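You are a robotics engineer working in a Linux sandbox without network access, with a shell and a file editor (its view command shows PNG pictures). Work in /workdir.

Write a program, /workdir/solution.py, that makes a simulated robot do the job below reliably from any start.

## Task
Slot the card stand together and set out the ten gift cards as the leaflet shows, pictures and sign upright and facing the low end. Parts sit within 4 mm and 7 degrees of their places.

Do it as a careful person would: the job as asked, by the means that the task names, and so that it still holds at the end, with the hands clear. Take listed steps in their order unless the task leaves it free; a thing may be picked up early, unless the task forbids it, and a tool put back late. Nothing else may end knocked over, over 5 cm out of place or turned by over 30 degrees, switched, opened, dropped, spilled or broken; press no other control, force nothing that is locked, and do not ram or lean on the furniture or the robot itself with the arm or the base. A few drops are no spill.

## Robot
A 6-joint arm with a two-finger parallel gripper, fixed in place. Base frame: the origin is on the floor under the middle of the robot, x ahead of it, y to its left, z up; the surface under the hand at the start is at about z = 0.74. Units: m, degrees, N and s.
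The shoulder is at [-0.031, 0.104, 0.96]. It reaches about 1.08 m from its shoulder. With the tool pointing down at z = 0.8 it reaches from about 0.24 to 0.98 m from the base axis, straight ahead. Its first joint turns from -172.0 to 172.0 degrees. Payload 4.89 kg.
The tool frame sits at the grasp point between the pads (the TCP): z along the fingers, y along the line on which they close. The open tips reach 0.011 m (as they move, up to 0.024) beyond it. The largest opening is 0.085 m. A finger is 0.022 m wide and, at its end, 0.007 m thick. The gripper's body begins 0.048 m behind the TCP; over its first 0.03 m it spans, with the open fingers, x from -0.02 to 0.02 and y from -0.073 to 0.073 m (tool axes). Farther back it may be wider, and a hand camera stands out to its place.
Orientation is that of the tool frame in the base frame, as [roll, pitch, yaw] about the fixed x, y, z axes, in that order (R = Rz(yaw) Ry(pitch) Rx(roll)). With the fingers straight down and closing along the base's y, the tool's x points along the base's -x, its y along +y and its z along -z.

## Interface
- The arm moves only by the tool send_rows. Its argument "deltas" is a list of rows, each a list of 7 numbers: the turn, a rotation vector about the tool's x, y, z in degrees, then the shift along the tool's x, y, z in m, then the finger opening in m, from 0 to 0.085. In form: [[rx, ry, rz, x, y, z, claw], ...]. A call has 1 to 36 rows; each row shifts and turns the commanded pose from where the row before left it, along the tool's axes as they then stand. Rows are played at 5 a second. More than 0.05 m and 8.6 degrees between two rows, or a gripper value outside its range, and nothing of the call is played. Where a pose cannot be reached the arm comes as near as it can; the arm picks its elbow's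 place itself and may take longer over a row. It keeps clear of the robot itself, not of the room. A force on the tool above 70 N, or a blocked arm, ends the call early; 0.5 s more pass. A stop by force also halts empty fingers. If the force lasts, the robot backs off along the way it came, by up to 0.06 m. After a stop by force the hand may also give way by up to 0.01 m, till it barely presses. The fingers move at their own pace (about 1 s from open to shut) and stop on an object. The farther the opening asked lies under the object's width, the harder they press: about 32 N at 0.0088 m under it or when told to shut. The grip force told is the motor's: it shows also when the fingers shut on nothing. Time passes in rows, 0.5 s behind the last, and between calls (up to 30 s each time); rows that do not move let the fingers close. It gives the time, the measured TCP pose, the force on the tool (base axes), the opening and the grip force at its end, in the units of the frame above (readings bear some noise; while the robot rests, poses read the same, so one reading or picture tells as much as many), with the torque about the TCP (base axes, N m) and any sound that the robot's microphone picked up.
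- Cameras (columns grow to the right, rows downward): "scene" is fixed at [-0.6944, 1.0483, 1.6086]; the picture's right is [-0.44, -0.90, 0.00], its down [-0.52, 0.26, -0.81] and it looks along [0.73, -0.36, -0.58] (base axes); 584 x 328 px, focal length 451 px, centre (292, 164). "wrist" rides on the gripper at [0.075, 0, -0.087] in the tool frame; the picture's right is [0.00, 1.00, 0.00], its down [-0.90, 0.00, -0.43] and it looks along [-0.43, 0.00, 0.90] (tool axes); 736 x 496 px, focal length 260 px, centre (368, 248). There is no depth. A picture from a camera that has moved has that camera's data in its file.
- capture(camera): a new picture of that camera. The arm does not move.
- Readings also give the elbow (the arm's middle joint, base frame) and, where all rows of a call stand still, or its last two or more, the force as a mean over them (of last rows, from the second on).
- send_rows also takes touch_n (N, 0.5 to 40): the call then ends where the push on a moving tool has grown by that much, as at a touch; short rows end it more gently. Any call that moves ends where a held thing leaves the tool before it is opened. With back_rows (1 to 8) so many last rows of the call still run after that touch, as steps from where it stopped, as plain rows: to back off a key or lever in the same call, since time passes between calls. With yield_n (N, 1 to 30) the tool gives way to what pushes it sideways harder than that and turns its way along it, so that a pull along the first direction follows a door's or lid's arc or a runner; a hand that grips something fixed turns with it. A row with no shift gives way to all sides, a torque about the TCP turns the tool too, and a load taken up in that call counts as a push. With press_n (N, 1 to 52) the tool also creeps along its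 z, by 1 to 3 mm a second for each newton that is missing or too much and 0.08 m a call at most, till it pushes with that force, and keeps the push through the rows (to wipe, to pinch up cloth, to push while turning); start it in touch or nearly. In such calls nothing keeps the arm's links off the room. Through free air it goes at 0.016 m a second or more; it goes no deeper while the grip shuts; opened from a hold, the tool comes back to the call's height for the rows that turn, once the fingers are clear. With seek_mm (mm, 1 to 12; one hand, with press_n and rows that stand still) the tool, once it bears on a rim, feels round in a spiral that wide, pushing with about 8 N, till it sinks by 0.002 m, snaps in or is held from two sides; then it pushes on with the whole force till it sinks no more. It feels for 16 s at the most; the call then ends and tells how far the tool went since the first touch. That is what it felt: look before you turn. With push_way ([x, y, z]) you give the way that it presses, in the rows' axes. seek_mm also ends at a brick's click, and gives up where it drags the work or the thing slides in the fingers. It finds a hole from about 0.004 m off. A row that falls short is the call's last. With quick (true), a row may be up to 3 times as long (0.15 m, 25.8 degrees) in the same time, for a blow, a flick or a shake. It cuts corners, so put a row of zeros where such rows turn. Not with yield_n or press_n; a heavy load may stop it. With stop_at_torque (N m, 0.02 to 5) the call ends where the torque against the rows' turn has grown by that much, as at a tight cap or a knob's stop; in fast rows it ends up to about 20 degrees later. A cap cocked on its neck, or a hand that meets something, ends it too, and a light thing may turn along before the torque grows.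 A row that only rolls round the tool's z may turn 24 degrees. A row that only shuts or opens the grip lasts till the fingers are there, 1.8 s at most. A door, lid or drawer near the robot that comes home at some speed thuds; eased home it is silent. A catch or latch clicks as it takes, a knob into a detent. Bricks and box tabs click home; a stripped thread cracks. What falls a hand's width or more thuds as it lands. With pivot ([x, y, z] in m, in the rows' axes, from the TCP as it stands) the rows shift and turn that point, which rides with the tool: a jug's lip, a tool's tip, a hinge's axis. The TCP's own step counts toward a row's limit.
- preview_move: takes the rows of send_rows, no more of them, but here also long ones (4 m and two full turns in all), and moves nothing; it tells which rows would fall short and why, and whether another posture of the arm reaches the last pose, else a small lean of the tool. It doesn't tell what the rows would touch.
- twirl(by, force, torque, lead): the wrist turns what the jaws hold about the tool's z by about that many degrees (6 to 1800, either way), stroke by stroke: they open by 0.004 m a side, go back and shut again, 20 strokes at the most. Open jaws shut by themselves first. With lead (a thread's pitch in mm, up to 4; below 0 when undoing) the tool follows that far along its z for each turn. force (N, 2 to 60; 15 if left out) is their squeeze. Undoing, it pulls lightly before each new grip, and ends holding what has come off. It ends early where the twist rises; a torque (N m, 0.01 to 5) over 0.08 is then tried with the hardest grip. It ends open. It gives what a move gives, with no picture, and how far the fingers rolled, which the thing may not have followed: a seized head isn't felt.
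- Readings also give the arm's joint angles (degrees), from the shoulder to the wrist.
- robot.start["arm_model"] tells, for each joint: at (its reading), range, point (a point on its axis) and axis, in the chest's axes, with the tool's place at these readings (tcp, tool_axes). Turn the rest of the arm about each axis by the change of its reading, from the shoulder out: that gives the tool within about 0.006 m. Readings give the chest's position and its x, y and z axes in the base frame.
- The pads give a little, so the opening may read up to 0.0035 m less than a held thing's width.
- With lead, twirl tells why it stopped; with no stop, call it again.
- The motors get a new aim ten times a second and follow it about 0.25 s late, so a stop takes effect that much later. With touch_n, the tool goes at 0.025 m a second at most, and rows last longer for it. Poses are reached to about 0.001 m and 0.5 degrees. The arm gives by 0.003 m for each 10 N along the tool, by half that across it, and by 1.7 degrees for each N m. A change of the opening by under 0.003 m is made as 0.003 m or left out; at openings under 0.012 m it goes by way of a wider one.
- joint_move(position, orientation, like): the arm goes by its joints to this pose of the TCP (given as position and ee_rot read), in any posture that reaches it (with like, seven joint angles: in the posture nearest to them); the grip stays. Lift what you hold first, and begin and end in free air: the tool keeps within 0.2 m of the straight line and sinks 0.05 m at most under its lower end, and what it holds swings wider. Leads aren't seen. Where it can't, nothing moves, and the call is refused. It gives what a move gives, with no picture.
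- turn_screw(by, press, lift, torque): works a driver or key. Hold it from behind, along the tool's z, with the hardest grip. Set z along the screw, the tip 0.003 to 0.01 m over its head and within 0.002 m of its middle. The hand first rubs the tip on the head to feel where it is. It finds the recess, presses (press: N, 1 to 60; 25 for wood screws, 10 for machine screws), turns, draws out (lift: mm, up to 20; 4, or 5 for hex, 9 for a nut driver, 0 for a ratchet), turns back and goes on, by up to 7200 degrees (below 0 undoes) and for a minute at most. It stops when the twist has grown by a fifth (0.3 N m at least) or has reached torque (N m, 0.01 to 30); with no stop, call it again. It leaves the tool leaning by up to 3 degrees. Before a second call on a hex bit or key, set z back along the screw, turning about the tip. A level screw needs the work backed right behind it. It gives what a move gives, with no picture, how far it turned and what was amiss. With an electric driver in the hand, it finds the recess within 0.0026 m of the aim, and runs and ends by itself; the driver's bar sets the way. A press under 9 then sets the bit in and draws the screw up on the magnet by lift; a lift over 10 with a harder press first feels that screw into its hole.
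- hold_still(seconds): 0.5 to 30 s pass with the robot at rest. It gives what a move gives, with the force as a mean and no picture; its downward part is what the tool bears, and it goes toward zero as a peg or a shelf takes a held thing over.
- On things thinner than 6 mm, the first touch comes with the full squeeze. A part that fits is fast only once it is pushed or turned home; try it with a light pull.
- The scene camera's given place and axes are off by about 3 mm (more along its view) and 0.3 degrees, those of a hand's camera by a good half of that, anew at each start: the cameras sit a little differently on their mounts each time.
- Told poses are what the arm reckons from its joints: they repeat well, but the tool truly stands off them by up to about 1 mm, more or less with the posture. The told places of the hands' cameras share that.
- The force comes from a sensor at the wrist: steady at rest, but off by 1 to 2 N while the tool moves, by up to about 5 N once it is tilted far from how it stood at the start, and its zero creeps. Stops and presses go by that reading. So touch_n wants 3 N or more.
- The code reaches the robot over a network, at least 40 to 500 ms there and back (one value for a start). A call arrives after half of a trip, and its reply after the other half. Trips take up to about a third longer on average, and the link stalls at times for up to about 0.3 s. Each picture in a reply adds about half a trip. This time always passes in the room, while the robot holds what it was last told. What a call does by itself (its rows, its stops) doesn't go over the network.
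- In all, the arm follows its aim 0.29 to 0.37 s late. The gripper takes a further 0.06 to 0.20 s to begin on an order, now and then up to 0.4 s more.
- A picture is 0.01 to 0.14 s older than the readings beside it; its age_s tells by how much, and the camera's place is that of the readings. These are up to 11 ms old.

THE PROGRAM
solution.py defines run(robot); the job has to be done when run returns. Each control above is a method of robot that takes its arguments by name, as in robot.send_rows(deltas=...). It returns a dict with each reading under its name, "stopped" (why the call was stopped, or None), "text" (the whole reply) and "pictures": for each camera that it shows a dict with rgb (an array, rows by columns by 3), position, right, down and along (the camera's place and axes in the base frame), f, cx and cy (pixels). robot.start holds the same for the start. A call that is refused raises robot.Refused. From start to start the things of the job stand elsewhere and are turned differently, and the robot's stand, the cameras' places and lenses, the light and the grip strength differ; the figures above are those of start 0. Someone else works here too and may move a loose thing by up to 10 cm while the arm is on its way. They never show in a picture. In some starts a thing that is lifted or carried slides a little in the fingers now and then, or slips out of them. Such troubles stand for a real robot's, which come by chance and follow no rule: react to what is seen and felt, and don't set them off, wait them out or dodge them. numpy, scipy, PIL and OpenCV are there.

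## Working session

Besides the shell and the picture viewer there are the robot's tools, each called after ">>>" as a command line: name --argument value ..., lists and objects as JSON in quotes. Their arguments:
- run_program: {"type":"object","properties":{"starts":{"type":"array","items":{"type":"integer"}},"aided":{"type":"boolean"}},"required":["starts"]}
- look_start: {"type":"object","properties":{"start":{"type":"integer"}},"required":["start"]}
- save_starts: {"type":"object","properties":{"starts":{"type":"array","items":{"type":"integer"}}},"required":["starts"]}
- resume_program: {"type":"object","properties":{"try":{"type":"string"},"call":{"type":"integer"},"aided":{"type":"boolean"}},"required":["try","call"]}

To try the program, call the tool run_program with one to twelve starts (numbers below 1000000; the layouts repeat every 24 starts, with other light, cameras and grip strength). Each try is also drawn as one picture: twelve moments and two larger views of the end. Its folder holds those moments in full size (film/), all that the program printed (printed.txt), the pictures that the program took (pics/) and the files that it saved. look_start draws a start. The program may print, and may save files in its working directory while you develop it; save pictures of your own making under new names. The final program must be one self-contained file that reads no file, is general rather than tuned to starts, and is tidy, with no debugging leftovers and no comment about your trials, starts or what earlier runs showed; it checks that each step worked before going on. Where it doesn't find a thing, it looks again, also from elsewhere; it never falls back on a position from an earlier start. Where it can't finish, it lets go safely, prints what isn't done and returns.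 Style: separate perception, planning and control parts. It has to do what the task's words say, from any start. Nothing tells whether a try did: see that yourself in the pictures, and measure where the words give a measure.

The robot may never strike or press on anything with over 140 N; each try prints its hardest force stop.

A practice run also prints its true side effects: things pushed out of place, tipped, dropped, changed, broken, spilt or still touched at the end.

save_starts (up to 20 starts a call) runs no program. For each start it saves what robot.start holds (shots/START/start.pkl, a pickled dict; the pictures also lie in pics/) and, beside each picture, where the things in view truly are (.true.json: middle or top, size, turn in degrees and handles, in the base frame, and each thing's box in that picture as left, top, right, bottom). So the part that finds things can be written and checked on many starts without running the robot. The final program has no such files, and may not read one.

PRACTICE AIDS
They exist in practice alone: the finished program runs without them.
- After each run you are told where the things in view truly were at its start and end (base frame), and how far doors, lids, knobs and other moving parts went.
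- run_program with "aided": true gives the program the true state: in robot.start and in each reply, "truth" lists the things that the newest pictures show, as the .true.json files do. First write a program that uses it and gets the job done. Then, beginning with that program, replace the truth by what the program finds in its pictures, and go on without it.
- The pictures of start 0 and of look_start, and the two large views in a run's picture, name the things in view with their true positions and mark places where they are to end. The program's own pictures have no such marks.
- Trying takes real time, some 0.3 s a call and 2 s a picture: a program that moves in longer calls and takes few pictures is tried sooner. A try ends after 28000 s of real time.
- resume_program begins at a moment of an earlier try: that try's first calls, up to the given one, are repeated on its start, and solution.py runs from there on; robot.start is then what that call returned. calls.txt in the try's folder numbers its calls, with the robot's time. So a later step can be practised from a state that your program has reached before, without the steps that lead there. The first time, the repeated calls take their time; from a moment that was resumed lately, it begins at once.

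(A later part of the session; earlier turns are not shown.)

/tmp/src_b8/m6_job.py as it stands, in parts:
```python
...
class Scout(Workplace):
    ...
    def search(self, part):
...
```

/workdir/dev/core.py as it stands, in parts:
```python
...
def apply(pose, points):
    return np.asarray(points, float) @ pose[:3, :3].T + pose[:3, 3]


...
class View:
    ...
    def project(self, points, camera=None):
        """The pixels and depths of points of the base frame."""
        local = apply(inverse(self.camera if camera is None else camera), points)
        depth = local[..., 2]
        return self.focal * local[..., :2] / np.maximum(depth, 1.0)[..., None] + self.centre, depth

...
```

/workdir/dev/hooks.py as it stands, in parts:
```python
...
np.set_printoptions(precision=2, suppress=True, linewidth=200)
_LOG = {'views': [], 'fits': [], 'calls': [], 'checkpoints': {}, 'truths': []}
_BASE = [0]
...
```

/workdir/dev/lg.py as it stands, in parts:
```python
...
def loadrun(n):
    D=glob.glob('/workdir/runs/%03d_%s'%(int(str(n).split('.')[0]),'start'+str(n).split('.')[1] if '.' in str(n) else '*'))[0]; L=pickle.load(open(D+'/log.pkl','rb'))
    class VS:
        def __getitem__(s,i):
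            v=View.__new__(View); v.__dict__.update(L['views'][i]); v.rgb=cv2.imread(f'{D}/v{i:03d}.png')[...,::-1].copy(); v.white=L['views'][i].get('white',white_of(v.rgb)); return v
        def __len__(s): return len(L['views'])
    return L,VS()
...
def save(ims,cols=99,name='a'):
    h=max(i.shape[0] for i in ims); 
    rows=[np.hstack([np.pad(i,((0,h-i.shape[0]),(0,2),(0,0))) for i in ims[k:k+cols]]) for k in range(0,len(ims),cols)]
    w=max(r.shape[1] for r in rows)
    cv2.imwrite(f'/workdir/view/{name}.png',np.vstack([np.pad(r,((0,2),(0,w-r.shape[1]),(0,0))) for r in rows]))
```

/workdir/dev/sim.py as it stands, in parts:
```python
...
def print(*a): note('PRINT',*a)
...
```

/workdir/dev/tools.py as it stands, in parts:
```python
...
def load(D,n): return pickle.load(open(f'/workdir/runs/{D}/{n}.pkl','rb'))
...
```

```bash
cd /workdir && grep -v "fit#\|audit" runs/023_start30/notes.txt | awk '/== socket rail/{f=1} f' | cut -c1-170 | head -64
```

```text
== socket rail move call 44
   recognise socket rail v 15 edges 0.87 0.87 evidence 0.97
      truth-belief [-0.05 -0.83 -0.12] yaw 180.0 tilt 0 believed 0.1
   grasp [  0.     0.    11.83 180.     0.     0.  ] 38.0 way [ 0.01 -0.01 18.  ] 1 False
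   gripped 23.900000000000002 [0.8 0.4 0.3]
   lifted 23.900000000000002
   CALL 51 stopped: stopped in row 9: the held thing left the tool; the commanded pose is now the measured one ['heard: thud']
PRINT socket rail: it slipped out of the fingers
== socket rail search call 53
   FOUND#0 socket rail v 16 call 61 mid [187. -29.   1.] normal slant 180 edges 0.95 evidence 0.90 TRUE [([187.0, -29.0, 1.0], 90)]
   FOUND#1 socket rail v 20 call 69 mid [187. -30.   1.] normal slant 180 edges 0.93 evidence 0.90 TRUE [([187.0, -29.0, 1.0], 90)]
      identify [(0, 323, np.float64(0.66)), (0, 712, np.float64(0.48)), (0, 543, np.float64(0.45)), (0, 174, np.float64(0.86)), (1, 336, np.float64(0.62)), (1, 762, np.fl
== socket rail lay_down call 69
   grasp [ -0.    -0.   -30.83  -0.     0.     0.  ] 38.0 way [ 0.  0. 18.] 1 False
   gripped 19.900000000000002 [-0.1  1.   2. ]
PRINT socket rail: the fingers did not close on it
== socket rail search call 74
   FOUND#2 socket rail v 24 call 82 mid [189. -29.   0.] normal slant 180 edges 0.93 evidence 0.87 TRUE [([189.0, -29.0, 1.0], 90)]
      identify [(0, 326, np.float64(0.66)), (0, 740, np.float64(0.51)), (0, 584, np.float64(0.41)), (0, 183, np.float64(0.9)), (1, 341, np.float64(0.6)), (1, 789, np.floa
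== socket rail lay_down call 82
   grasp [  -0.      0.    -30.83   -0.     -0.   -180.  ] 38.0 way [ 0.  0. 18.] 1 False
   gripped 19.900000000000002 [0.3 1.5 1.3]
PRINT socket rail: the fingers did not close on it
== socket rail search call 87
   FOUND#3 socket rail v 28 call 96 mid [192. -28.   0.] normal slant 180 edges 0.94 evidence 0.87 TRUE [([192.0, -29.0, 1.0], 90)]
      identify [(0, 320, np.float64(0.67)), (0, 737, np.float64(0.49)), (0, 585, np.float64(0.36)), (0, 183, np.float64(0.89)), (1, 333, np.float64(0.62)), (1, 786, np.fl
== socket rail lay_down call 96
   grasp [ 20.    -0.   -30.83  -0.     0.     0.  ] 38.0 way [ 0.  0. 18.] 1 False
   gripped 19.900000000000002 [0.6 0.3 1.5]
PRINT socket rail: the fingers did not close on it
== socket rail search call 101
   FOUND#4 socket rail v 32 call 109 mid [195. -27.   0.] normal slant 180 edges 0.95 evidence 0.86 TRUE [([194.0, -27.0, 1.0], 90)]
      identify [(0, 314, np.float64(0.66)), (0, 741, np.float64(0.5)), (0, 590, np.float64(0.42)), (0, 182, np.float64(0.88)), (1, 328, np.float64(0.61)), (1, 790, np.flo
== socket rail lay_down call 109
   grasp [  20.      0.    -30.83   -0.     -0.   -180.  ] 38.0 way [ 0.  0. 18.] 1 False
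   gripped 19.900000000000002 [1.6 1.3 0.6]
PRINT socket rail: the fingers did not close on it
== socket rail search call 114
   FOUND#5 socket rail v 36 call 123 mid [197. -27.   1.] normal slant 180 edges 0.93 evidence 0.84 TRUE [([196.0, -27.0, 1.0], 90)]
      identify [(0, 311, np.float64(0.67)), (0, 742, np.float64(0.51)), (0, 590, np.float64(0.44)), (0, 181, np.float64(0.9)), (1, 323, np.float64(0.62)), (1, 793, np.flo
== socket rail lay_down call 123
   grasp [-20.    -0.   -30.83  -0.     0.     0.  ] 38.0 way [ 0.  0. 18.] 1 False
   gripped 19.900000000000002 [-0.2  1.8  2.5]
PRINT socket rail: the fingers did not close on it
== socket rail search call 128
   FOUND#6 socket rail v 40 call 136 mid [200. -26.   0.] normal slant 0 edges 0.94 evidence 0.83 TRUE [([200.0, -26.0, 1.0], 90)]
      identify [(0, 589, np.float64(0.37)), (0, 179, np.float64(0.89)), (0, 307, np.float64(0.64)), (0, 740, np.float64(0.49)), (1, 629, np.float64(0.34)), (1, 179, np.fl
== socket rail lay_down call 136
   grasp [ -20.      0.    -30.83   -0.     -0.   -180.  ] 38.0 way [ 0.  0. 18.] 1 False
   gripped 19.900000000000002 [0.1 2.  1.5]
PRINT socket rail: the fingers did not close on it
== socket rail search call 141
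   FOUND#7 socket rail v 44 call 150 mid [203. -25.   0.] normal slant 180 edges 0.94 evidence 0.82 TRUE [([202.0, -25.0, 1.0], 90)]
      identify [(0, 305, np.float64(0.66)), (0, 745, np.float64(0.49)), (0, 592, np.float64(0.41)), (0, 178, np.float64(0.89)), (1, 315, np.float64(0.62)), (1, 798, np.fl
NO PLAN socket rail [ 204.32  -24.96   -8.88 -135.52  102.99  -10.59]
== four slot rail move call 150
   recognise four slot rail v 48 edges 0.88 0.87 evidence 1.00
      truth-belief [-0.39  0.67  0.34] yaw -0.0 tilt 0 believed 0.1
   grasp [  0.     0.    11.83 180.     0.     0.  ] 38.0 way [ 0.  0. 18.] 1 False
   gripped 23.900000000000002 [ 1.5  0.4 -0.4]
   lifted 23.900000000000002
      truth-belief [-1.07 -0.07  0.18] yaw -0.1 tilt 8 believed 8.1
   feel 161 [ 4.5  2.2 -3. ] -> [3.26 2.26 7.16] F [0.78 1.34 0.5 ]
   feel 162 [ 0.   2.2 -7. ] -> [0.15 1.85 7.36] F [0.71 1.84 0.6 ]
```

```bash
cd /workdir && cat > dev/vs.py <<'EOF'
"""vs.py RUN.START 20,21,22 [cols] [scale] [crop x,y,z,half]: montage of views"""
from lg import *
L,V=loadrun(sys.argv[1]); ims=[]; cols=int(sys.argv[3]) if len(sys.argv)>3 else 2; sc=float(sys.argv[4]) if len(sys.argv)>4 else 1
kit=next(iter(L['checkpoints'].values()))['kit']
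for i in map(int,sys.argv[2].split(',')):
    v=V[i]; im=v.rgb[...,::-1].copy()
    if len(sys.argv)>5:
        *p,h=map(float,sys.argv[5].split(',')); c=v.project(apply(kit,p))[0]; im=cv2.getRectSubPix(im,(int(2*h),int(1.5*h)),tuple(map(float,c)))
    im=cv2.resize(im,None,fx=sc,fy=sc,interpolation=cv2.INTER_CUBIC if sc>1 else cv2.INTER_AREA); cv2.putText(im,f'v{i}',(3,18),0,.6,(0,0,255),2); ims.append(im)
save(ims,cols)
EOF
cd dev && python3 vs.py 23.30 20,21,22,23 2 1 && cp ../view/a.png ../view/b.png && python3 vs.py 23.31 66,67,68,69 2 2.5 -213,-152,0,120
```

```text
(no output)
```

View /workdir/view/b.png

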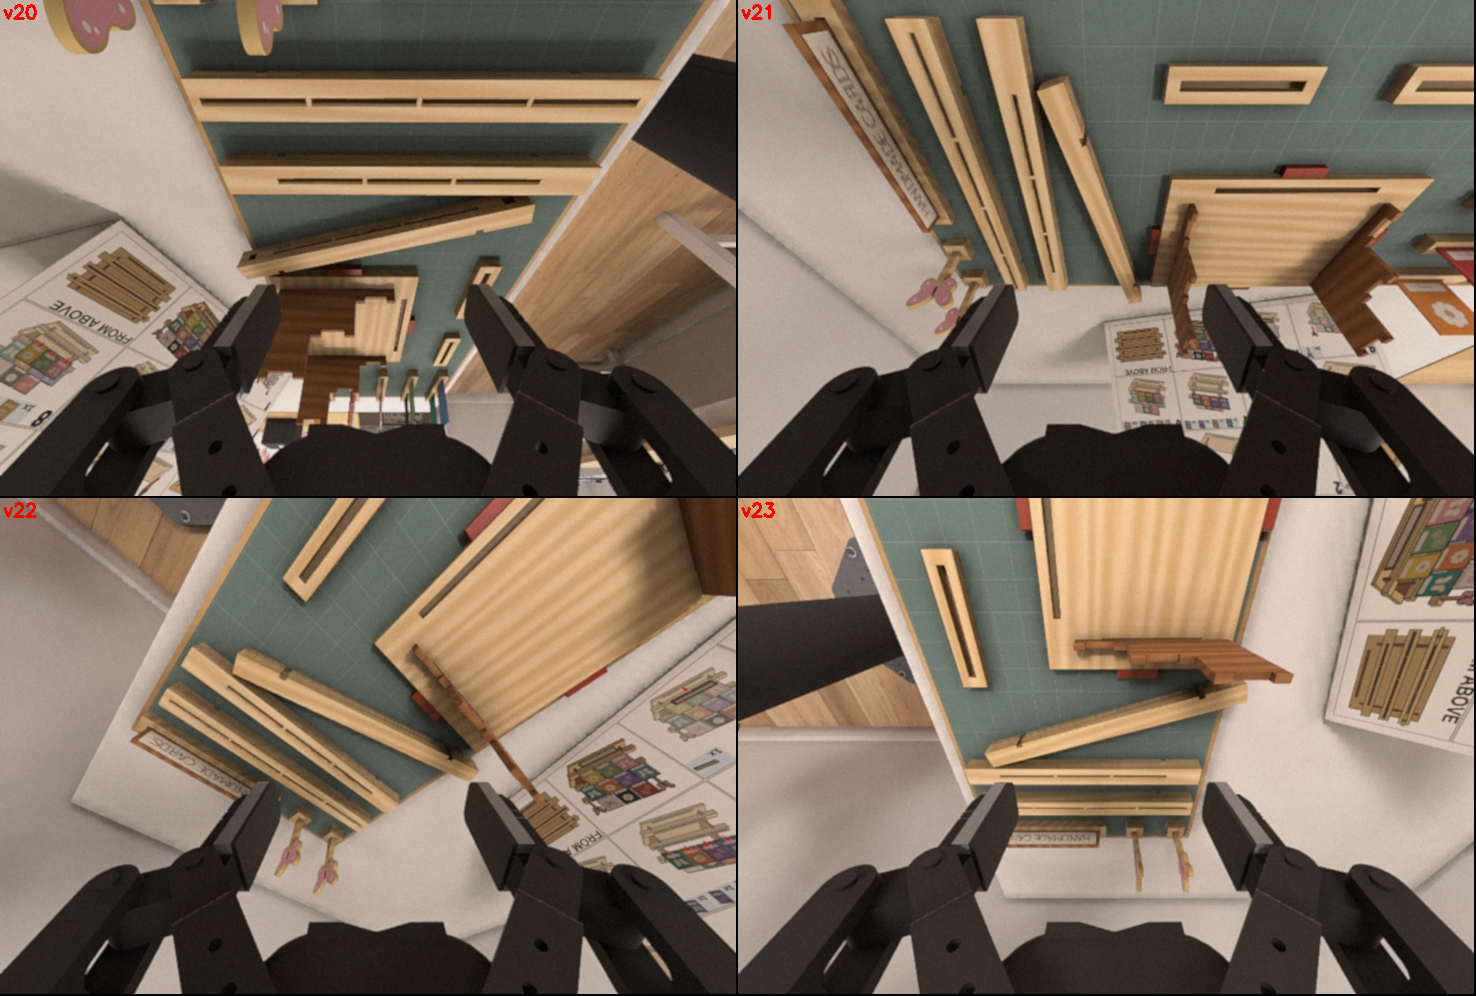

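View /workdir/view/a.png

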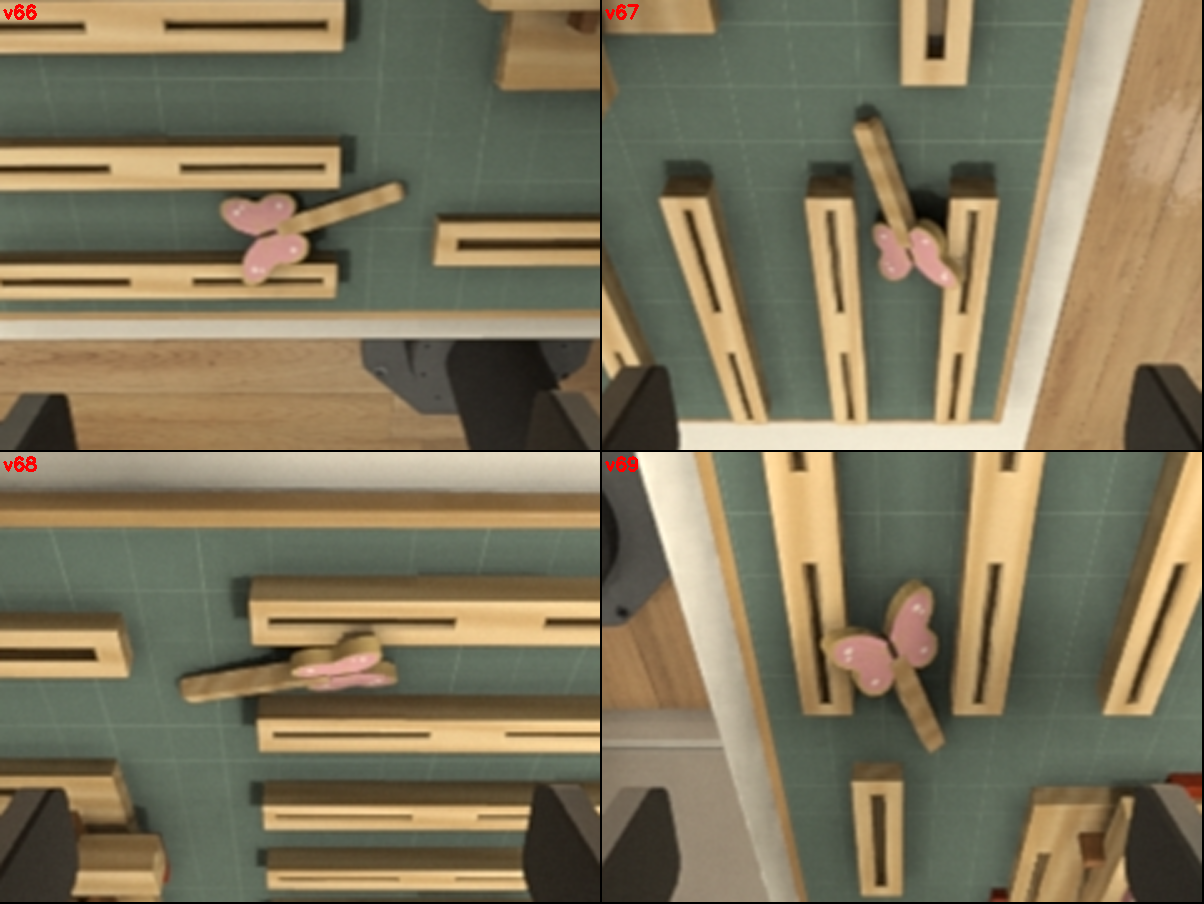

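```bash
cd /workdir/dev && python3 vs.py 23.28 77,78,79,80 2 1 && cp ../view/a.png ../view/b.png; cd ..; grep -v "fit#\|audit" runs/023_start36/notes.txt | awk '/== right side/{f=1} f' | grep -v "feel" | cut -c1-170 | awk '!(/NO PLAN/ && seen[$0]++)' | head -90
```

```text
== right side move call 37
   recognise right side v 12 edges 0.90 0.71 evidence 0.96
      truth-belief [-0.34  0.24 -0.22] yaw -90.0 tilt 0 believed 0.2
   grasp [ 10.    -0.    60.15   0.   180.     0.  ] 30.0 way [-0.  0. 18.] 1 False
   gripped 6.1000000000000005 [-0.3  0.   0. ]
   lifted 6.1000000000000005
   CALL 44 stopped: stopped in row 8: the held thing left the tool; the commanded pose is now the measured one []
PRINT right side: it slipped out of the fingers
== right side search call 46
   FOUND#0 right side v 13 call 54 mid [ 83. -89.   2.] normal slant 13 edges 0.89 evidence 0.87 TRUE [([-99.0, 9.0, 47.0], 0), ([105.0, -81.0, 4.0], 77)]
== right side drag call 54
   touch True [ 0.52  0.28 -0.27 -0.09 -0.19  0.1 ] 0.003767936111799822 to [ 92.55 -92.5    1.68]
   dragged [ 1.73  0.16 -0.11 -1.56  0.29  0.16] [-4.5  0.8  6.4]
      ASTRAY [-1.54  0.05  3.42  0.1   0.1   0.02]
== right side search call 58
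   FOUND#1 right side v 17 call 66 mid [ 84. -89.   2.] normal slant 13 edges 0.90 evidence 0.87 TRUE [([-99.0, 9.0, 47.0], 0), ([106.0, -82.0, 4.0], 77)]
== right side drag call 66
   touch True [-0.47  0.42 -0.05 -0.05  0.02 -0.27] -0.1142946612849082 to [ 70.45 -94.97   1.26]
   dragged [-0.92  0.26  0.17 -1.6  -1.24 -0.29] [ 1.5 -3.   5.7]
      ASTRAY [ 1.4  -0.33  3.11 -0.09  0.08  0.12]
== right side search call 70
   FOUND#2 right side v 21 call 78 mid [ 72. -94.   1.] normal slant 13 edges 0.92 evidence 0.88 TRUE [([-99.0, 9.0, 47.0], 0), ([93.0, -84.0, 4.0], 77)]
== right side drag call 78
   touch True [-0.01  0.05 -0.27  0.24  0.21  0.29] 0.10052014853531542 to [ 85.54 -99.66   0.26]
   dragged [-1.43 -0.21  0.55 -0.82 -1.21  0.35] [-1.7  3.   4.7]
      ASTRAY [ 1.18 -0.16  2.23  0.2   0.1   0.  ]
== right side search call 82
   FOUND#3 right side v 25 call 90 mid [ 73. -94.   1.] normal slant 14 edges 0.93 evidence 0.88 TRUE [([-99.0, 9.0, 47.0], 0), ([94.0, -84.0, 4.0], 77)]
== right side drag call 90
   touch True [-0.29  0.17 -0.32 -0.06  0.01 -0.04] -0.02919771783903858 to [ 87.26 -99.35   0.26]
   dragged [-1.15  0.21  0.39  0.4  -1.4   0.19] [-3.2  2.5  5.5]
      ASTRAY [ 1.09  0.01  2.31  0.08  0.08 -0.11]
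== right side search call 94
   FOUND#4 right side v 29 call 102 mid [ 73. -94.   1.] normal slant 14 edges 0.92 evidence 0.88 TRUE [([-99.0, 9.0, 47.0], 0), ([94.0, -84.0, 4.0], 77)]
== right side drag call 102
   touch True [-0.08  0.39 -0.05 -0.    0.07  0.26] -0.16006716509467306 to [ 87.22 -99.59   0.26]
   dragged [-1.2  -0.27  0.61  1.41 -0.63  0.41] [-4.5  2.6  5.8]
      ASTRAY [ 1.25  0.01  2.26  0.    0.1  -0.02]
== right side search call 106
   FOUND#5 right side v 33 call 114 mid [ 73. -94.   1.] normal slant 14 edges 0.91 evidence 0.88 TRUE [([-99.0, 9.0, 47.0], 0), ([94.0, -84.0, 4.0], 77)]
== right side drag call 114
   touch True [ 0.19 -0.18  0.24 -0.24 -0.2  -0.06] -0.14687038780724032 to [ 87.23 -99.58   0.24]
   dragged [-0.21 -0.51  0.53  1.67  2.39 -0.2 ] [-3.2  1.3  1.3]
      ASTRAY [-0.15  1.12  2.    0.    0.    0.  ]
== right side search call 118
   FOUND#6 right side v 37 call 126 mid [ 73. -94.   1.] normal slant 14 edges 0.92 evidence 0.89 TRUE [([-99.0, 9.0, 47.0], 0), ([95.0, -84.0, 4.0], 77)]
== right side drag call 126
   touch True [ 0.48  0.01 -0.32 -0.28  0.07 -0.25] -0.26423716627537236 to [ 87.35 -99.34   0.26]
   dragged [ 1.4   0.32  0.2  -0.95  1.55 -0.14] [-3.7  2.5  4.5]
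      ASTRAY [-0.91  0.25  2.11 -0.1  -0.1  -0.02]
== right side search call 130
   FOUND#7 right side v 41 call 139 mid [ 74. -94.   1.] normal slant 14 edges 0.91 evidence 0.89 TRUE [([-99.0, 9.0, 47.0], 0), ([95.0, -84.0, 4.0], 77)]
== right side drag call 139
   touch True [ 0.49  0.03 -0.43  0.06  0.11  0.32] 0.4412152139700183 to [ 87.45 -99.44   0.26]
   dragged [ 0.34 -0.2  -0.18 -1.41  0.45  0.82] [-0.7  0.7  0.3]
== right side search call 143
   FOUND#8 right side v 45 call 151 mid [ 75. -94.   1.] normal slant 14 edges 0.92 evidence 0.89 TRUE [([-99.0, 9.0, 47.0], 0), ([95.0, -84.0, 4.0], 77)]
== right side drag call 151
   touch True [-0.32  0.17 -0.19 -0.02  0.17 -0.21] 0.9088505565498294 to [ 89.07 -99.85   0.04]
   dragged [-0.24  0.55  0.71 -1.8  -2.3   0.32] [-2.1  0.6  0.6]
== right side search call 155
   FOUND#9 right side v 49 call 163 mid [ 85. -96.   0.] normal slant 14 edges 0.93 evidence 0.89 TRUE [([-99.0, 9.0, 47.0], 0), ([105.0, -86.0, 3.0], 77)]
== right side drag call 163
   touch True [-0.42  0.2  -0.   -0.13 -0.09  0.01] -0.010416833409299442 to [ 77.69 -89.01   1.36]
   dragged [ 0.07 -1.19 -0.59 -0.01 -0.03 -0.  ] [-3.2 -4.9  6.5]
      ASTRAY [ 0.4   1.12  3.36 -0.1  -0.1  -0.  ]
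== right side search call 167
   FOUND#10 right side v 53 call 175 mid [ 80. -90.   1.] normal slant 15 edges 0.90 evidence 0.88 TRUE [([-99.0, 9.0, 47.0], 0), ([101.0, -80.0, 5.0], 75)]
== right side retrieve call 175
   grasp [ 42.35   0.   113.44 166.3    0.   -68.88] 16.1 way [-12.71 -31.5   81.73] 4 True
      ASTRAY [ 0.49 -9.49 -5.44 -1.05 -0.14  1.03]
   gripped 0.0 [1.1 1.1 3.1]
PRINT right side: the fingers did not close on it
== sign move call 181
      ASTRAY [-0.81 -1.26 -0.78 -0.28  0.31  0.07]
   recognise sign v 57 edges 0.98 0.89 evidence 0.71
      truth-belief [ 0.47  1.   -0.26] yaw -0.0 tilt 0 believed 0.2
   grasp [  88.5    -0.     39.52   -0.   -130.     -0.  ] 30.0 way [ 0.  0. 18.] 1 False
   gripped 6.1000000000000005 [-3.   0.2 -0.9]
   lifted 6.1000000000000005
      truth-belief [  4.02  -0.09 -14.14] yaw 0.0 tilt 5 believed 2.8
PRINT sign: it does not go in
   stand [  -0. -124.  -12.    0.    0.    0.] 49.74569393970647 -1.4210854715202004e-14
   lowered True 1.7568057956593748
   gripped 6.1000000000000005 [-0.2  0.6 -0.5]
   drawn [ 0.91  0.68 -0.96] [-0.4  0.1  0.5]
   recognise sign v 59 edges 0.98 0.94 evidence 0.68
      truth-belief [ 0.68  0.49 -0.67] yaw 0.1 tilt 3 believed 3.2
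released sign [ 1.28  0.03  4.35 -0.21 -3.21 -0.03] False
== sign retrieve call 246
```

View /workdir/view/b.png

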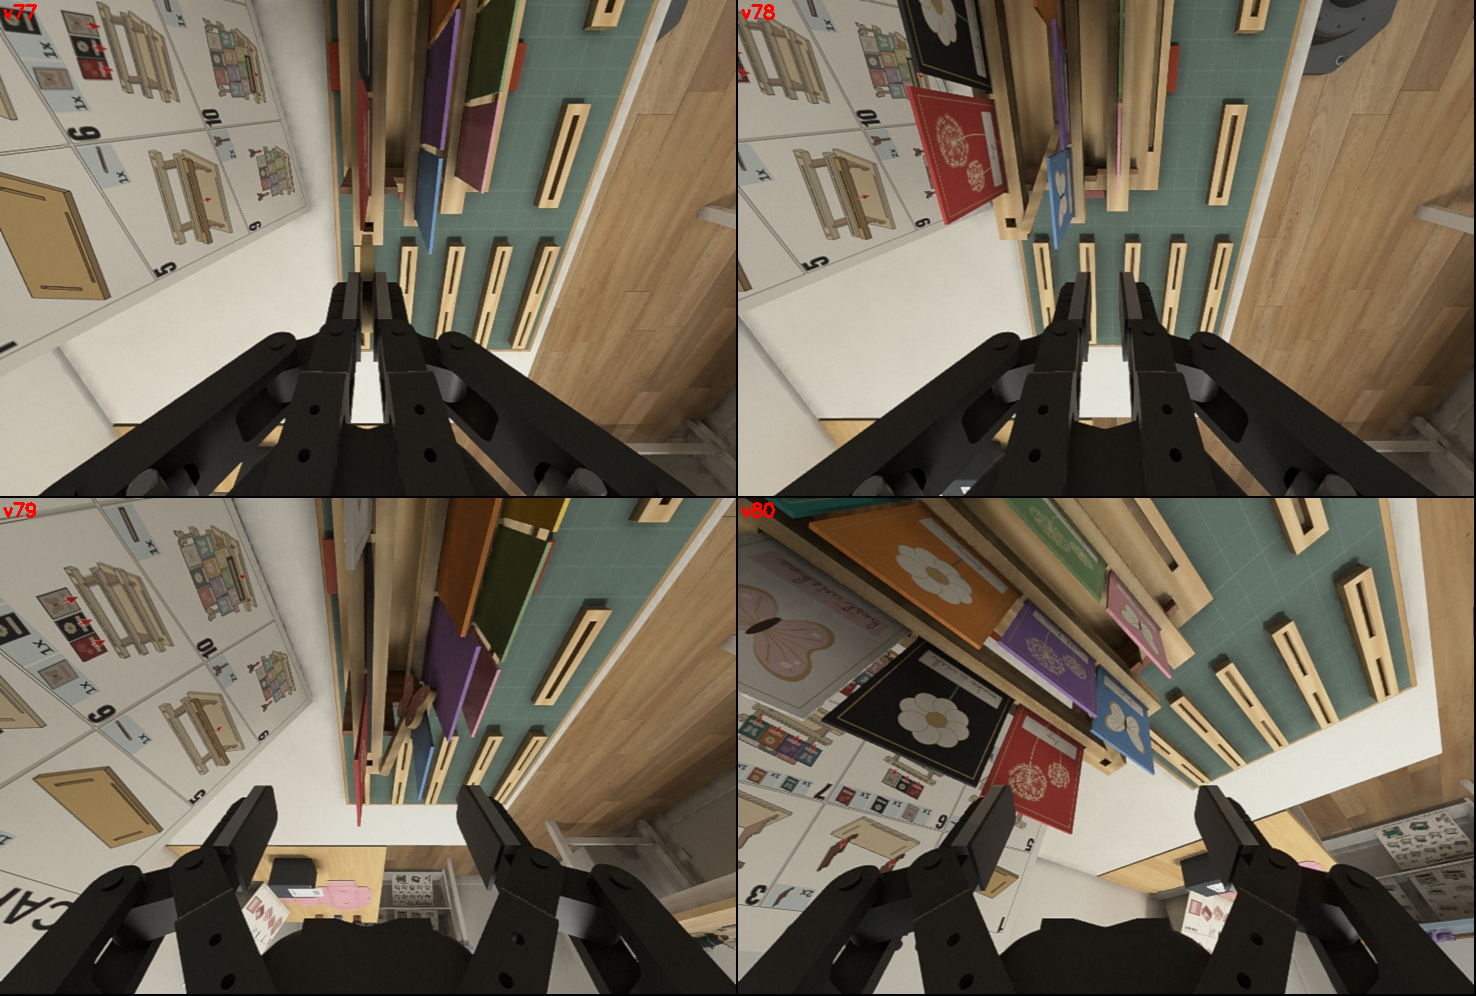

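```bash
cd /workdir/dev && python3 vs.py 23.36 13,14,15,16 2 2 83,-89,0,180; cd ..; grep -n "CALL\|ASTRAY" runs/023_start36/notes.txt | awk -F: '$1>150' | cut -c1-260 | head -30; python3 - <<'EOF'
import pickle,numpy as np
L=pickle.load(open('/workdir/runs/023_start36/log.pkl','rb'))
for i in range(175,181):
    n,k,o=L['calls'][i]; print(i+1,n,len(k.get('deltas',[])),{a:b for a,b in k.items() if a!='deltas'},o['text'][:420].replace('\n',' | '))
EOF
```

```text
181:      ASTRAY [ 0.4   1.12  3.36 -0.1  -0.1  -0.  ]
194:      ASTRAY [ 0.49 -9.49 -5.44 -1.05 -0.14  1.03]
198:      ASTRAY [-0.81 -1.26 -0.78 -0.28  0.31  0.07]
360:   CALL 334 stopped: stopped in row 5: the held thing left the tool; the commanded pose is now the measured one []
432:   CALL 413 stopped: stopped in row 12: the force on the tool passed its limit at 120 N (the readings are from after the stop); the commanded pose is now the measured one []
450:   CALL 434 stopped: stopped in row 7: the held thing left the tool; the commanded pose is now the measured one []
499:      ASTRAY [ 1.02 -0.36  0.13  0.29 -1.02 -0.13]
176 send_rows 14 {} clock: 727.8 | position: [0.4906, 0.6231, 0.8315] | ee_rot: [-132.2, 11.7, 178.5] | wrist_force: [1.0, 1.0, 2.5] | torque: [0.11, 0.09, -0.16] | grip_width: 0.016 | grip_force: 0.0 | joint angles: [54.8, 82.4, 0.0, 2.0, 44.9, 121.6, 73.1] | elbow: [0.297, 0.3481, 1.016] | out of reach, approached as far as the arm can: row 10 (row 10: joint 3 at its end (1 is at the shoulder); short by 0.003 m and 2.0 degrees) | joints allow a turn abou
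177 send_rows 13 {'touch_n': 6} clock: 731.4 | position: [0.4968, 0.5984, 0.7983] | ee_rot: [-131.3, 11.2, 178.9] | wrist_force: [0.8, 1.2, 2.2] | mean force: [0.91, 1.32, 2.14] | torque: [0.07, 0.05, -0.13] | grip_width: 0.016 | grip_force: 0.0 | joint angles: [53.6, 73.5, 0.0, 25.6, 59.3, 122.6, 71.8] | elbow: [0.2961, 0.3319, 1.0809] | joints allow a turn about the tool's z of: [100.0, -240.0] | chest position: [0.0001, 0.0001, 0.9599] | chest axes: [[1.0, 0.0, 0.0], [
178 send_rows 25 {'touch_n': 8} clock: 737.3 | position: [0.4841, 0.5673, 0.8614] | ee_rot: [-131.3, 11.2, 178.9] | wrist_force: [0.8, 1.1, 2.4] | mean force: [0.72, 1.02, 2.03] | torque: [0.12, 0.06, -0.14] | grip_width: 0.016 | grip_force: 0.0 | joint angles: [53.0, 62.2, 0.0, 39.1, 61.8, 123.0, 71.3] | elbow: [0.28, 0.3041, 1.159] | joints allow a turn about the tool's z of: [100.0, -240.0] | chest position: [0.0001, 0.0001, 0.9599] | chest axes: [[1.0, 0.0, 0.0], [0.0
179 send_rows 1 {} clock: 738.9 | position: [0.4841, 0.5675, 0.8614] | ee_rot: [-130.8, 11.2, 179.0] | wrist_force: [1.1, 1.1, 3.1] | mean force: [0.79, 1.06, 2.59] | torque: [0.16, 0.05, -0.12] | grip_width: 0.0 | grip_force: 27.9 | joint angles: [53.1, 62.6, 0.0, 38.3, 60.9, 123.2, 71.6] | elbow: [0.281, 0.306, 1.155] | joints allow a turn about the tool's z of: [100.0, -240.0] | chest position: [0.0001, 0.0001, 0.9599] | chest axes: [[1.0, 0.0, 0.0], [0.0,
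180 send_rows 1 {} clock: 740.7 | position: [0.4841, 0.5675, 0.8615] | ee_rot: [-130.8, 11.2, 179.0] | wrist_force: [0.7, 0.8, 2.4] | mean force: [0.74, 1.0, 2.37] | torque: [0.15, 0.05, -0.11] | grip_width: 0.008 | grip_force: 0.0 | joint angles: [53.1, 62.6, 0.0, 38.3, 60.9, 123.2, 71.6] | elbow: [0.281, 0.306, 1.155] | joints allow a turn about the tool's z of: [100.0, -240.0] | chest position: [0.0001, 0.0001, 0.9599] | chest axes: [[1.0, 0.0, 0.0], [0.0,
181 send_rows 7 {'touch_n': 10} clock: 743.1 | position: [0.4813, 0.586, 0.8774] | ee_rot: [-130.8, 11.2, 179.0] | wrist_force: [0.8, 0.9, 2.4] | mean force: [0.79, 1.0, 2.51] | torque: [0.11, 0.04, -0.14] | grip_width: 0.008 | grip_force: 0.1 | joint angles: [54.0, 65.8, 0.0, 29.5, 54.8, 122.6, 72.4] | elbow: [0.2819, 0.3181, 1.1337] | joints allow a turn about the tool's z of: [100.0, -240.0] | chest position: [0.0001, 0.0001, 0.9599] | chest axes: [[1.0, 0.0, 0.0], [0.
```

View /workdir/view/a.png

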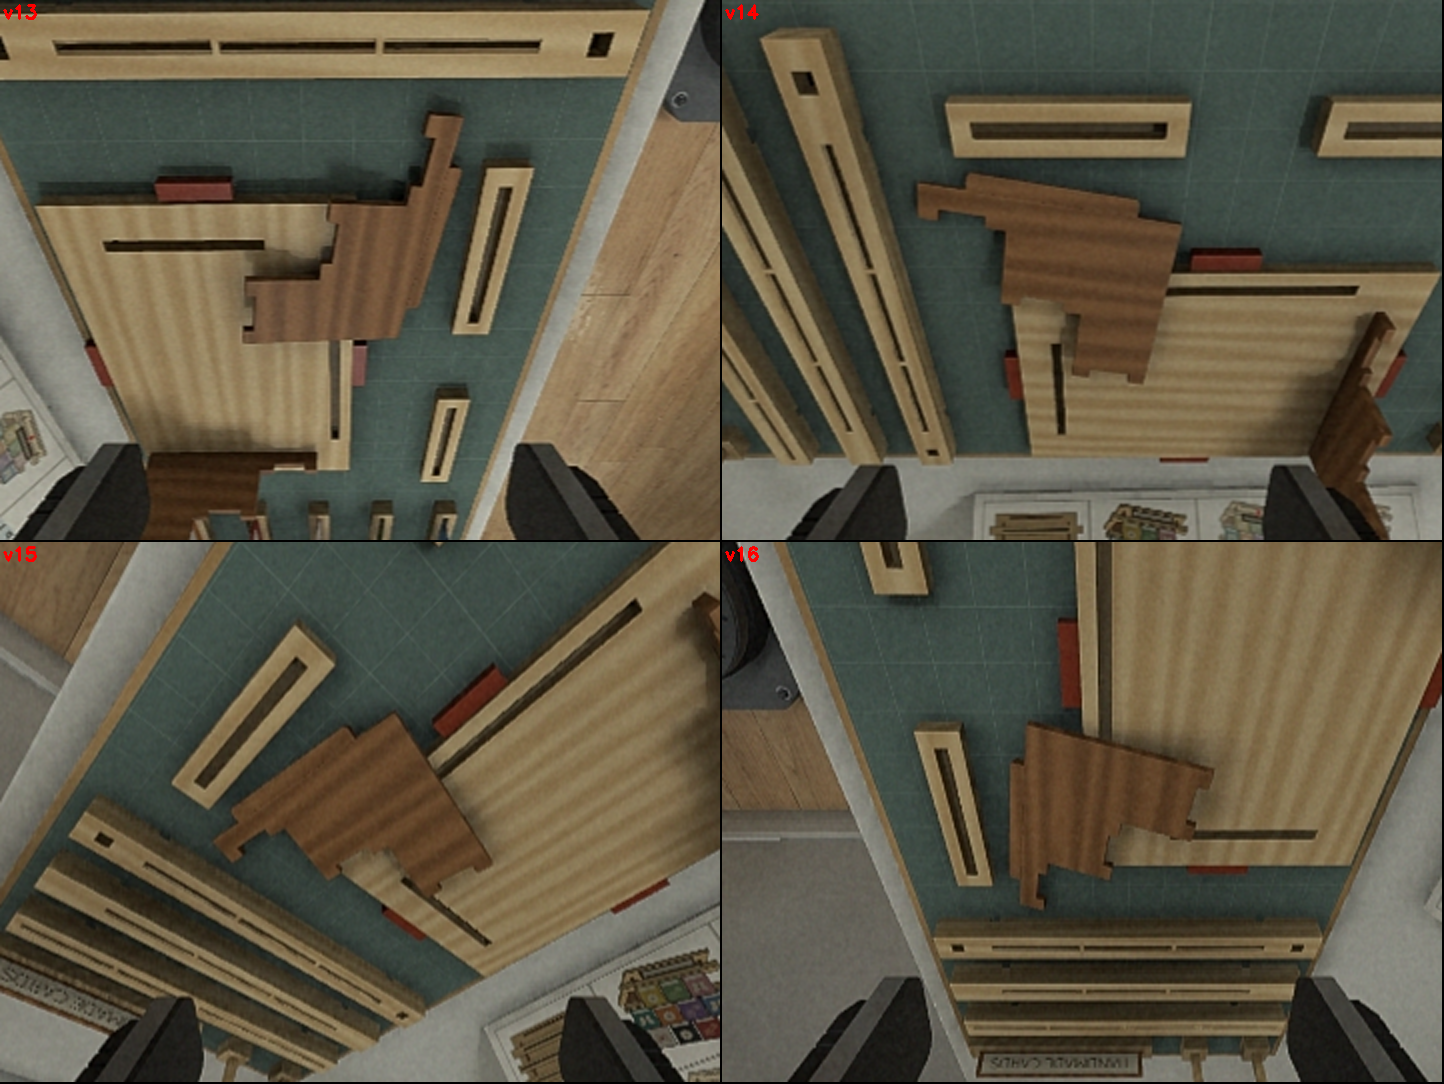

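```bash
cd /workdir && cat > dev/slides.py <<'EOF'
import glob,re,sys,collections,numpy as np
n=collections.Counter(); out=[]
for f in sorted(glob.glob('/workdir/runs/0[12]*/notes.txt')):
    L=open(f).read().split('\n'); part=None; held=False
    for i,l in enumerate(L):
        if l.startswith('== '): part=' '.join(l.split()[1:-3]); step=l.split()[-3]; held=False; first=True
        if 'lifted' in l: held=True; n[part.split()[-1]]+=1
        if 'left the tool' in l and 'practice' not in l and not any('INJECTED' in x for x in L[i-2:i+2]): n[part.split()[-1]+' out']+=1; out.append((f.split('/')[-2],part,'OUT',l.split('stopped')[2][:12]))
        m=re.search(r'truth-belief \[(.*)\] yaw (\S+) tilt (\d+) believed (\S+)',l)
        if m and held and step=='move' and 'rail' not in part:
            d=np.array(m[1].split(),float); held=False
            if np.linalg.norm(d)>3 or abs(float(m[3])-float(m[4]))>2: out.append((f.split('/')[-2],part,d.round(1),m[3],m[4]))
        if part and 'butterfly' in part and 'feel' in l and first and step=='move':
            first=False; z=float(re.search(r'-> \[(.*?)\]',l)[1].split()[2])
            if z>1.5: out.append((f.split('/')[-2],part,'level',z))
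print(dict(n))
for o in out: print(*o)
EOF
python3 dev/slides.py; awk 'NR>=425 && NR<=436' runs/023_start36/notes.txt | cut -c1-200
```

```text
== sign retrieve call 402
   grasp [  7.     0.    32.15 180.     0.     0.  ] 20.0 way [-0.61  2.05 17.87] 1 True
   gripped 6.1000000000000005 [ 0.5 -0.2 -0.2]
   lifted 6.1000000000000005
   stand [  -0. -124.  -12.    0.    0.    0.] -0.0 -0.0
   lowered True 8.270524012920077
   gripped 6.1000000000000005 [ 0.   0.3 -0.1]
   CALL 413 stopped: stopped in row 12: the force on the tool passed its limit at 120 N (the readings are from after the stop); the commanded pose is now the measured one []
   feel 413 [ 0.  0. -8.] -> [-1.    0.67 21.75] F [ 0.57 -0.56 -0.3 ]
PRINT sign: it slipped out of the fingers
== sign search call 416
   FOUND#13 sign v 76 call 424 mid [ 371. -128.   12.] normal slant 89 edges 0.86 evidence 0.65 TRUE [([371.0, -128.0, 13.0], 3)]Traceback (most recent call last):
  File "/workdir/dev/slides.py", line 8, in <module>
    if 'left the tool' in l and 'practice' not in l and not any('INJECTED' in x for x in L[i-2:i+2]): n[part.split()[-1]+' out']+=1; out.append((f.split('/')[-2],part,'OUT',l.split('stopped')[2][:12]))
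                                                                                                        ~~~~~~~~~~~~^^^^
IndexError: list index out of range
```

```bash
cd /workdir && sed -i "s/l.split('stopped')\[2\]\[:12\]/''/" dev/slides.py && python3 dev/slides.py; python3 - <<'EOF'
import pickle,numpy as np
L=pickle.load(open('/workdir/runs/023_start36/log.pkl','rb'))
for i in range(410,414):
    n,k,o=L['calls'][i]; print(i+1,n,len(k.get('deltas',[])),{a:b for a,b in k.items() if a!='deltas'},k['deltas'][-4:],o['text'][:520].replace('\n',' | '))
EOF
```

```text
411 send_rows 1 {} [[0.0, 0.0, 0.0, 0.0, 0.0, 0.0, 0.0]] clock: 1463.9 | position: [0.3812, 0.5668, 0.7961] | ee_rot: [179.9, -0.1, -44.9] | wrist_force: [0.0, 0.3, -0.1] | mean force: [-0.08, 0.39, 0.06] | torque: [-0.03, 0.01, 0.01] | grip_width: 0.0061 | grip_force: 36.3 | joint angles: [48.6, 36.0, 0.0, 96.6, 132.5, 90.1, -86.6] | elbow: [0.2199, 0.1921, 1.304] | joints allow a turn about the tool's z of: [260.0, -80.0] | chest position: [0.0001, 0.0001, 0.9599] | chest axes: [[1.0, 0.0, 0.0], [0.0, 1.0, 0.0], [0.0, 0.0, 1.0]]
412 send_rows 23 {} [[0.0, 0.0, 0.0, 0.0, 0.0, 0.0, 0.0], [0.0, -0.0, -0.0, 0.0, 0.0, 0.0005, 0.0], [0.0, 0.0, 0.0, 0.0, 0.0, 0.0, 0.0], [0.0, 0.0, 0.0, 0.0, 0.0, 0.0, 0.0]] clock: 1469.5 | position: [0.6434, 0.3083, 0.8384] | ee_rot: [-176.8, -0.1, -135.0] | wrist_force: [-0.7, 0.3, -0.5] | mean force: [-0.59, 0.47, -0.57] | torque: [-0.04, -0.09, 0.02] | grip_width: 0.0061 | grip_force: 36.2 | joint angles: [17.2, 33.0, 0.0, 94.5, 128.9, 92.8, -27.8] | elbow: [0.279, 0.0749, 1.3162] | joints allow a turn about the tool's z of: [200.0, -140.0] | chest position: [0.0001, 0.0001, 0.9599] | chest axes: [[1.0, 0.0, 0.0], [0.0, 1.0, 0.0], [0.0, 0.0, 1.0]]
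413 send_rows 26 {'touch_n': 6.0} [[0.0, -0.0, -0.0, 0.0, 0.0001, 0.002, 0.0], [0.0, -0.0, 0.0, 0.0, 0.0001, 0.002, 0.0], [0.0, 0.0, 0.0, 0.0, 0.0, 0.0, 0.0], [0.0, 0.0, 0.0, 0.0, 0.0, 0.0, 0.0]] clock: 1472.6 | position: [0.6442, 0.3082, 0.8208] | ee_rot: [-176.9, -0.1, -135.0] | wrist_force: [-0.8, 0.0, -0.3] | torque: [-0.01, -0.08, 0.0] | grip_width: 0.0061 | grip_force: 0.0 | joint angles: [17.2, 34.6, 0.0, 95.0, 130.9, 92.8, -27.8] | elbow: [0.2892, 0.0781, 1.3099] | joints allow a turn about the tool's z of: [200.0, -140.0] | chest position: [0.0001, 0.0001, 0.9599] | chest axes: [[1.0, 0.0, 0.0], [0.0, 1.0, 0.0], [0.0, 0.0, 1.0]] | stops so far: 1, the hardest at 120 N | stopped in row 12: the force on the tool passed its li
414 send_rows 5 {} [[-0.05, 0.01, 0.05, 0.0005, 0.0, -0.0055, 0.0], [0.0, -0.0, -0.0, 0.0, 0.0, -0.0, 0.0], [0.0, -0.0, -0.0, 0.0, 0.0038, -0.0002, 0.0], [0.0, -0.0, -0.0, 0.0, 0.0037, -0.0002, 0.0]] clock: 1474.6 | position: [0.6379, 0.3141, 0.8325] | ee_rot: [-176.8, -0.1, -135.0] | wrist_force: [-0.2, 0.3, -0.4] | torque: [-0.04, -0.02, 0.01] | grip_width: 0.0 | grip_force: 30.2 | joint angles: [17.8, 33.3, 0.0, 95.1, 129.8, 92.9, -27.2] | elbow: [0.2802, 0.078, 1.315] | joints allow a turn about the tool's z of: [200.0, -140.0] | chest position: [0.0001, 0.0001, 0.9599] | chest axes: [[1.0, 0.0, 0.0], [0.0, 1.0, 0.0], [0.0, 0.0, 1.0]] | stops so far: 1, the hardest at 120 NTraceback (most recent call last):
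  File "/workdir/dev/slides.py", line 8, in <module>
    if 'left the tool' in l and 'practice' not in l and not any('INJECTED' in x for x in L[i-2:i+2]): n[part.split()[-1]+' out']+=1; out.append((f.split('/')[-2],part,'OUT',''))
                                                                                                        ~~~~~~~~~~~~^^^^
IndexError: list index out of range
```

```bash
cd /workdir && sed -i "s/part=None; held=False/part='x x'; held=False; first=False; step=''/; s/part=' '.join(l.split()\[1:-3\]); step=l.split()\[-3\]/part=' '.join(l.split()[1:-3]) or ' '.join(l.split()[1:3]); step=l.split()[-3]/" dev/slides.py && python3 dev/slides.py
```

```text
{'slot out': 5, 'socket out': 3, 'purple out': 6, 'orange out': 2, 'red out': 5, 'black out': 2, 'yellow out': 1, 'call out': 1, 'green out': 2, 'white out': 1, 'card': 292, 'sign out': 5, 'card out': 13, 'sign': 42, 'side': 57, 'rail': 73, 'butterfly': 44, 'side out': 3, 'rail out': 1, 'butterfly out': 1}
016_start1 three slot OUT 
016_start1 three slot OUT 
016_start1 three slot OUT 
016_start2 socket OUT 
016_start2 socket OUT 
016_start2 socket OUT 
017_start0 purple OUT 
017_start0 purple OUT 
017_start0 orange OUT 
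017_start0 orange OUT 
017_start1 purple OUT 
017_start1 purple OUT 
017_start2 red OUT 
017_start2 red OUT 
017_start4 black OUT 
017_start4 black OUT 
017_start9 red OUT 
017_start9 red OUT 
017_start9 purple OUT 
017_start9 purple OUT 
019_start0 four slot OUT 
019_start0 yellow OUT 
019_start0 sign call OUT 
019_start1 green OUT 
019_start2 red OUT 
019_start2 green OUT 
019_start8 three slot OUT 
019_start8 white OUT 
021_start3 sign OUT 
021_start4 purple card OUT 
021_start4 pink card OUT 
021_start6 sign OUT 
021_start6 sign OUT 
021_start9 black card OUT 
021_start9 pink card OUT 
022_start12 left side OUT 
022_start12 black card [ -1.6   0.3 -11.2] 2 1.8
022_start12 orange card OUT 
022_start12 teal card OUT 
022_start16 white card OUT 
022_start16 left butterfly level 3.98
022_start19 white card [  0.5  -0.4 -16. ] 2 1.7
022_start19 purple card OUT 
022_start19 teal card [ 0.5 -0.5 -3.3] 2 1.7
023_start23 right side OUT 
023_start23 red card OUT 
023_start23 purple card OUT 
023_start23 orange card OUT 
023_start23 teal card OUT 
023_start28 right side [-26.7  -0.1 -24.8] 10 0.3
023_start28 right side [ 0.5 -0.  -2.1] 4 0.2
023_start28 left butterfly level 21.11
023_start29 left butterfly level 11.93
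023_start30 socket rail OUT 
023_start31 blue card OUT 
023_start31 left butterfly OUT 
023_start31 right butterfly level 2.48
023_start31 sign [  1.1  -0.6 -13.4] 2 3.0
023_start36 left side [  0.6  -0.5 -10.9] 5 0.2
023_start36 right side OUT 
023_start36 sign [  4.   -0.1 -14.1] 5 2.8
023_start36 sign OUT 
023_start36 sign OUT 
```

```bash
cd /workdir && grep FAIL /tmp/sim/b8.txt | cut -c1-150; echo; grep -v FAIL /tmp/sim/b8.txt | grep -E " [smRLU]*D[smRLUD]* " | cut -c1-150; awk '{print $NF}' /tmp/sim/b8.txt | tr -d s | sort -n | tail -5
```

```text
Card 52 FAIL teal card  ([-19, -11, 32], 91, 90) ms NO PLAN ['teal card'] 28N 8s
Card 65 FAIL red card   ([-100, 136, 11], 30, 120) ms NO PLAN ['red card'] 26N 16s
Card 89 FAIL orange car ([37, 15, 108], 96, 15) msRm  ['teal card'] 29N 20s
Card 95 FAIL orange car ([-218, 87, -5], 157, 109) ms NO PLAN ['orange ca'] 29N 41s
Card 112 FAIL black card ([-242, -66, 32], 106, 16) ms NO PLAN ['black car', 'white car', 'sign'] 25N 79s
Card 123 FAIL teal card  ([-24, -109, -4], 170, 80) msDsDsDsDsDsDsDsDsDsDsDmsRsRsRsRsRsRsRsRsRsRsR  ['teal card', 'sign'] 28N 101s
Card 127 FAIL red card   ([-114, 146, -20], 8, 97) ms NO PLAN ['red card'] 26N 15s
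Card 143 FAIL purple car ([-33, 32, 104], 119, 29) msRmRssssss no longer NO PLAN ['socket ra', 'four slot', 'orange ca'] 29N 16s
Card 145 FAIL teal card  ([-96, -78, 42], 90, 0) msRsRsRsRsRsRsRsRsRsRsR  ['teal card'] 28N 16s
Card 157 FAIL white card ([114, 140, -12], 1, 91) ms NO PLAN ['white car'] 27N 16s
Card 162 FAIL red card   ([-114, 145, -21], 7, 93) ms NO PLAN ['red card'] 26N 25s
Card 171 FAIL black card ([-228, -58, 44], 98, 8) ms NO PLAN ['black car', 'white car', 'sign'] 25N 84s
Card 173 FAIL red card   ([-74, 128, 5], 21, 111) ms NO PLAN ['red card'] 26N 13s
Card 190 FAIL orange car ([27, 12, 108], 93, 12) msRmLLLsssssssLsssRLssLssLssLssLssLssLssLRsR no longer ['socket ra', 'four slot', 'blue card'] 75N 14
Topper 48 FAIL left butte ([-11, -145, -2], 26, 85) msUsUsLsLsLsLsLsLsLsLsLsLsL  ['left butt'] 30N 47s

Card 60 ok   blue card  ([-186, -6, 0], 166, 76) msUsUsUsDsRm   30N 45s
Card 67 ok   purple car ([-228, -73, 2], 1, 90) msDsRsm   29N 25s
Card 70 ok   blue card  ([-182, -57, -2], 163, 90) msRsRsUsRsRsDsRm   29N 38s
Card 76 ok   green card ([-207, -60, 1], 179, 89) msDsDsRsRm   71N 43s
Card 77 ok   pink card  ([-260, 18, 1], 179, 90) msDsDsDsUsDsRm   71N 77s
Card 86 ok   teal card  ([41, -94, 0], 17, 92) msDsDsRsm   28N 42s
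Card 176 ok   yellow car ([-302, -52, 0], 1, 90) msDsRsm   73N 28s
79
84
90
101
147
```

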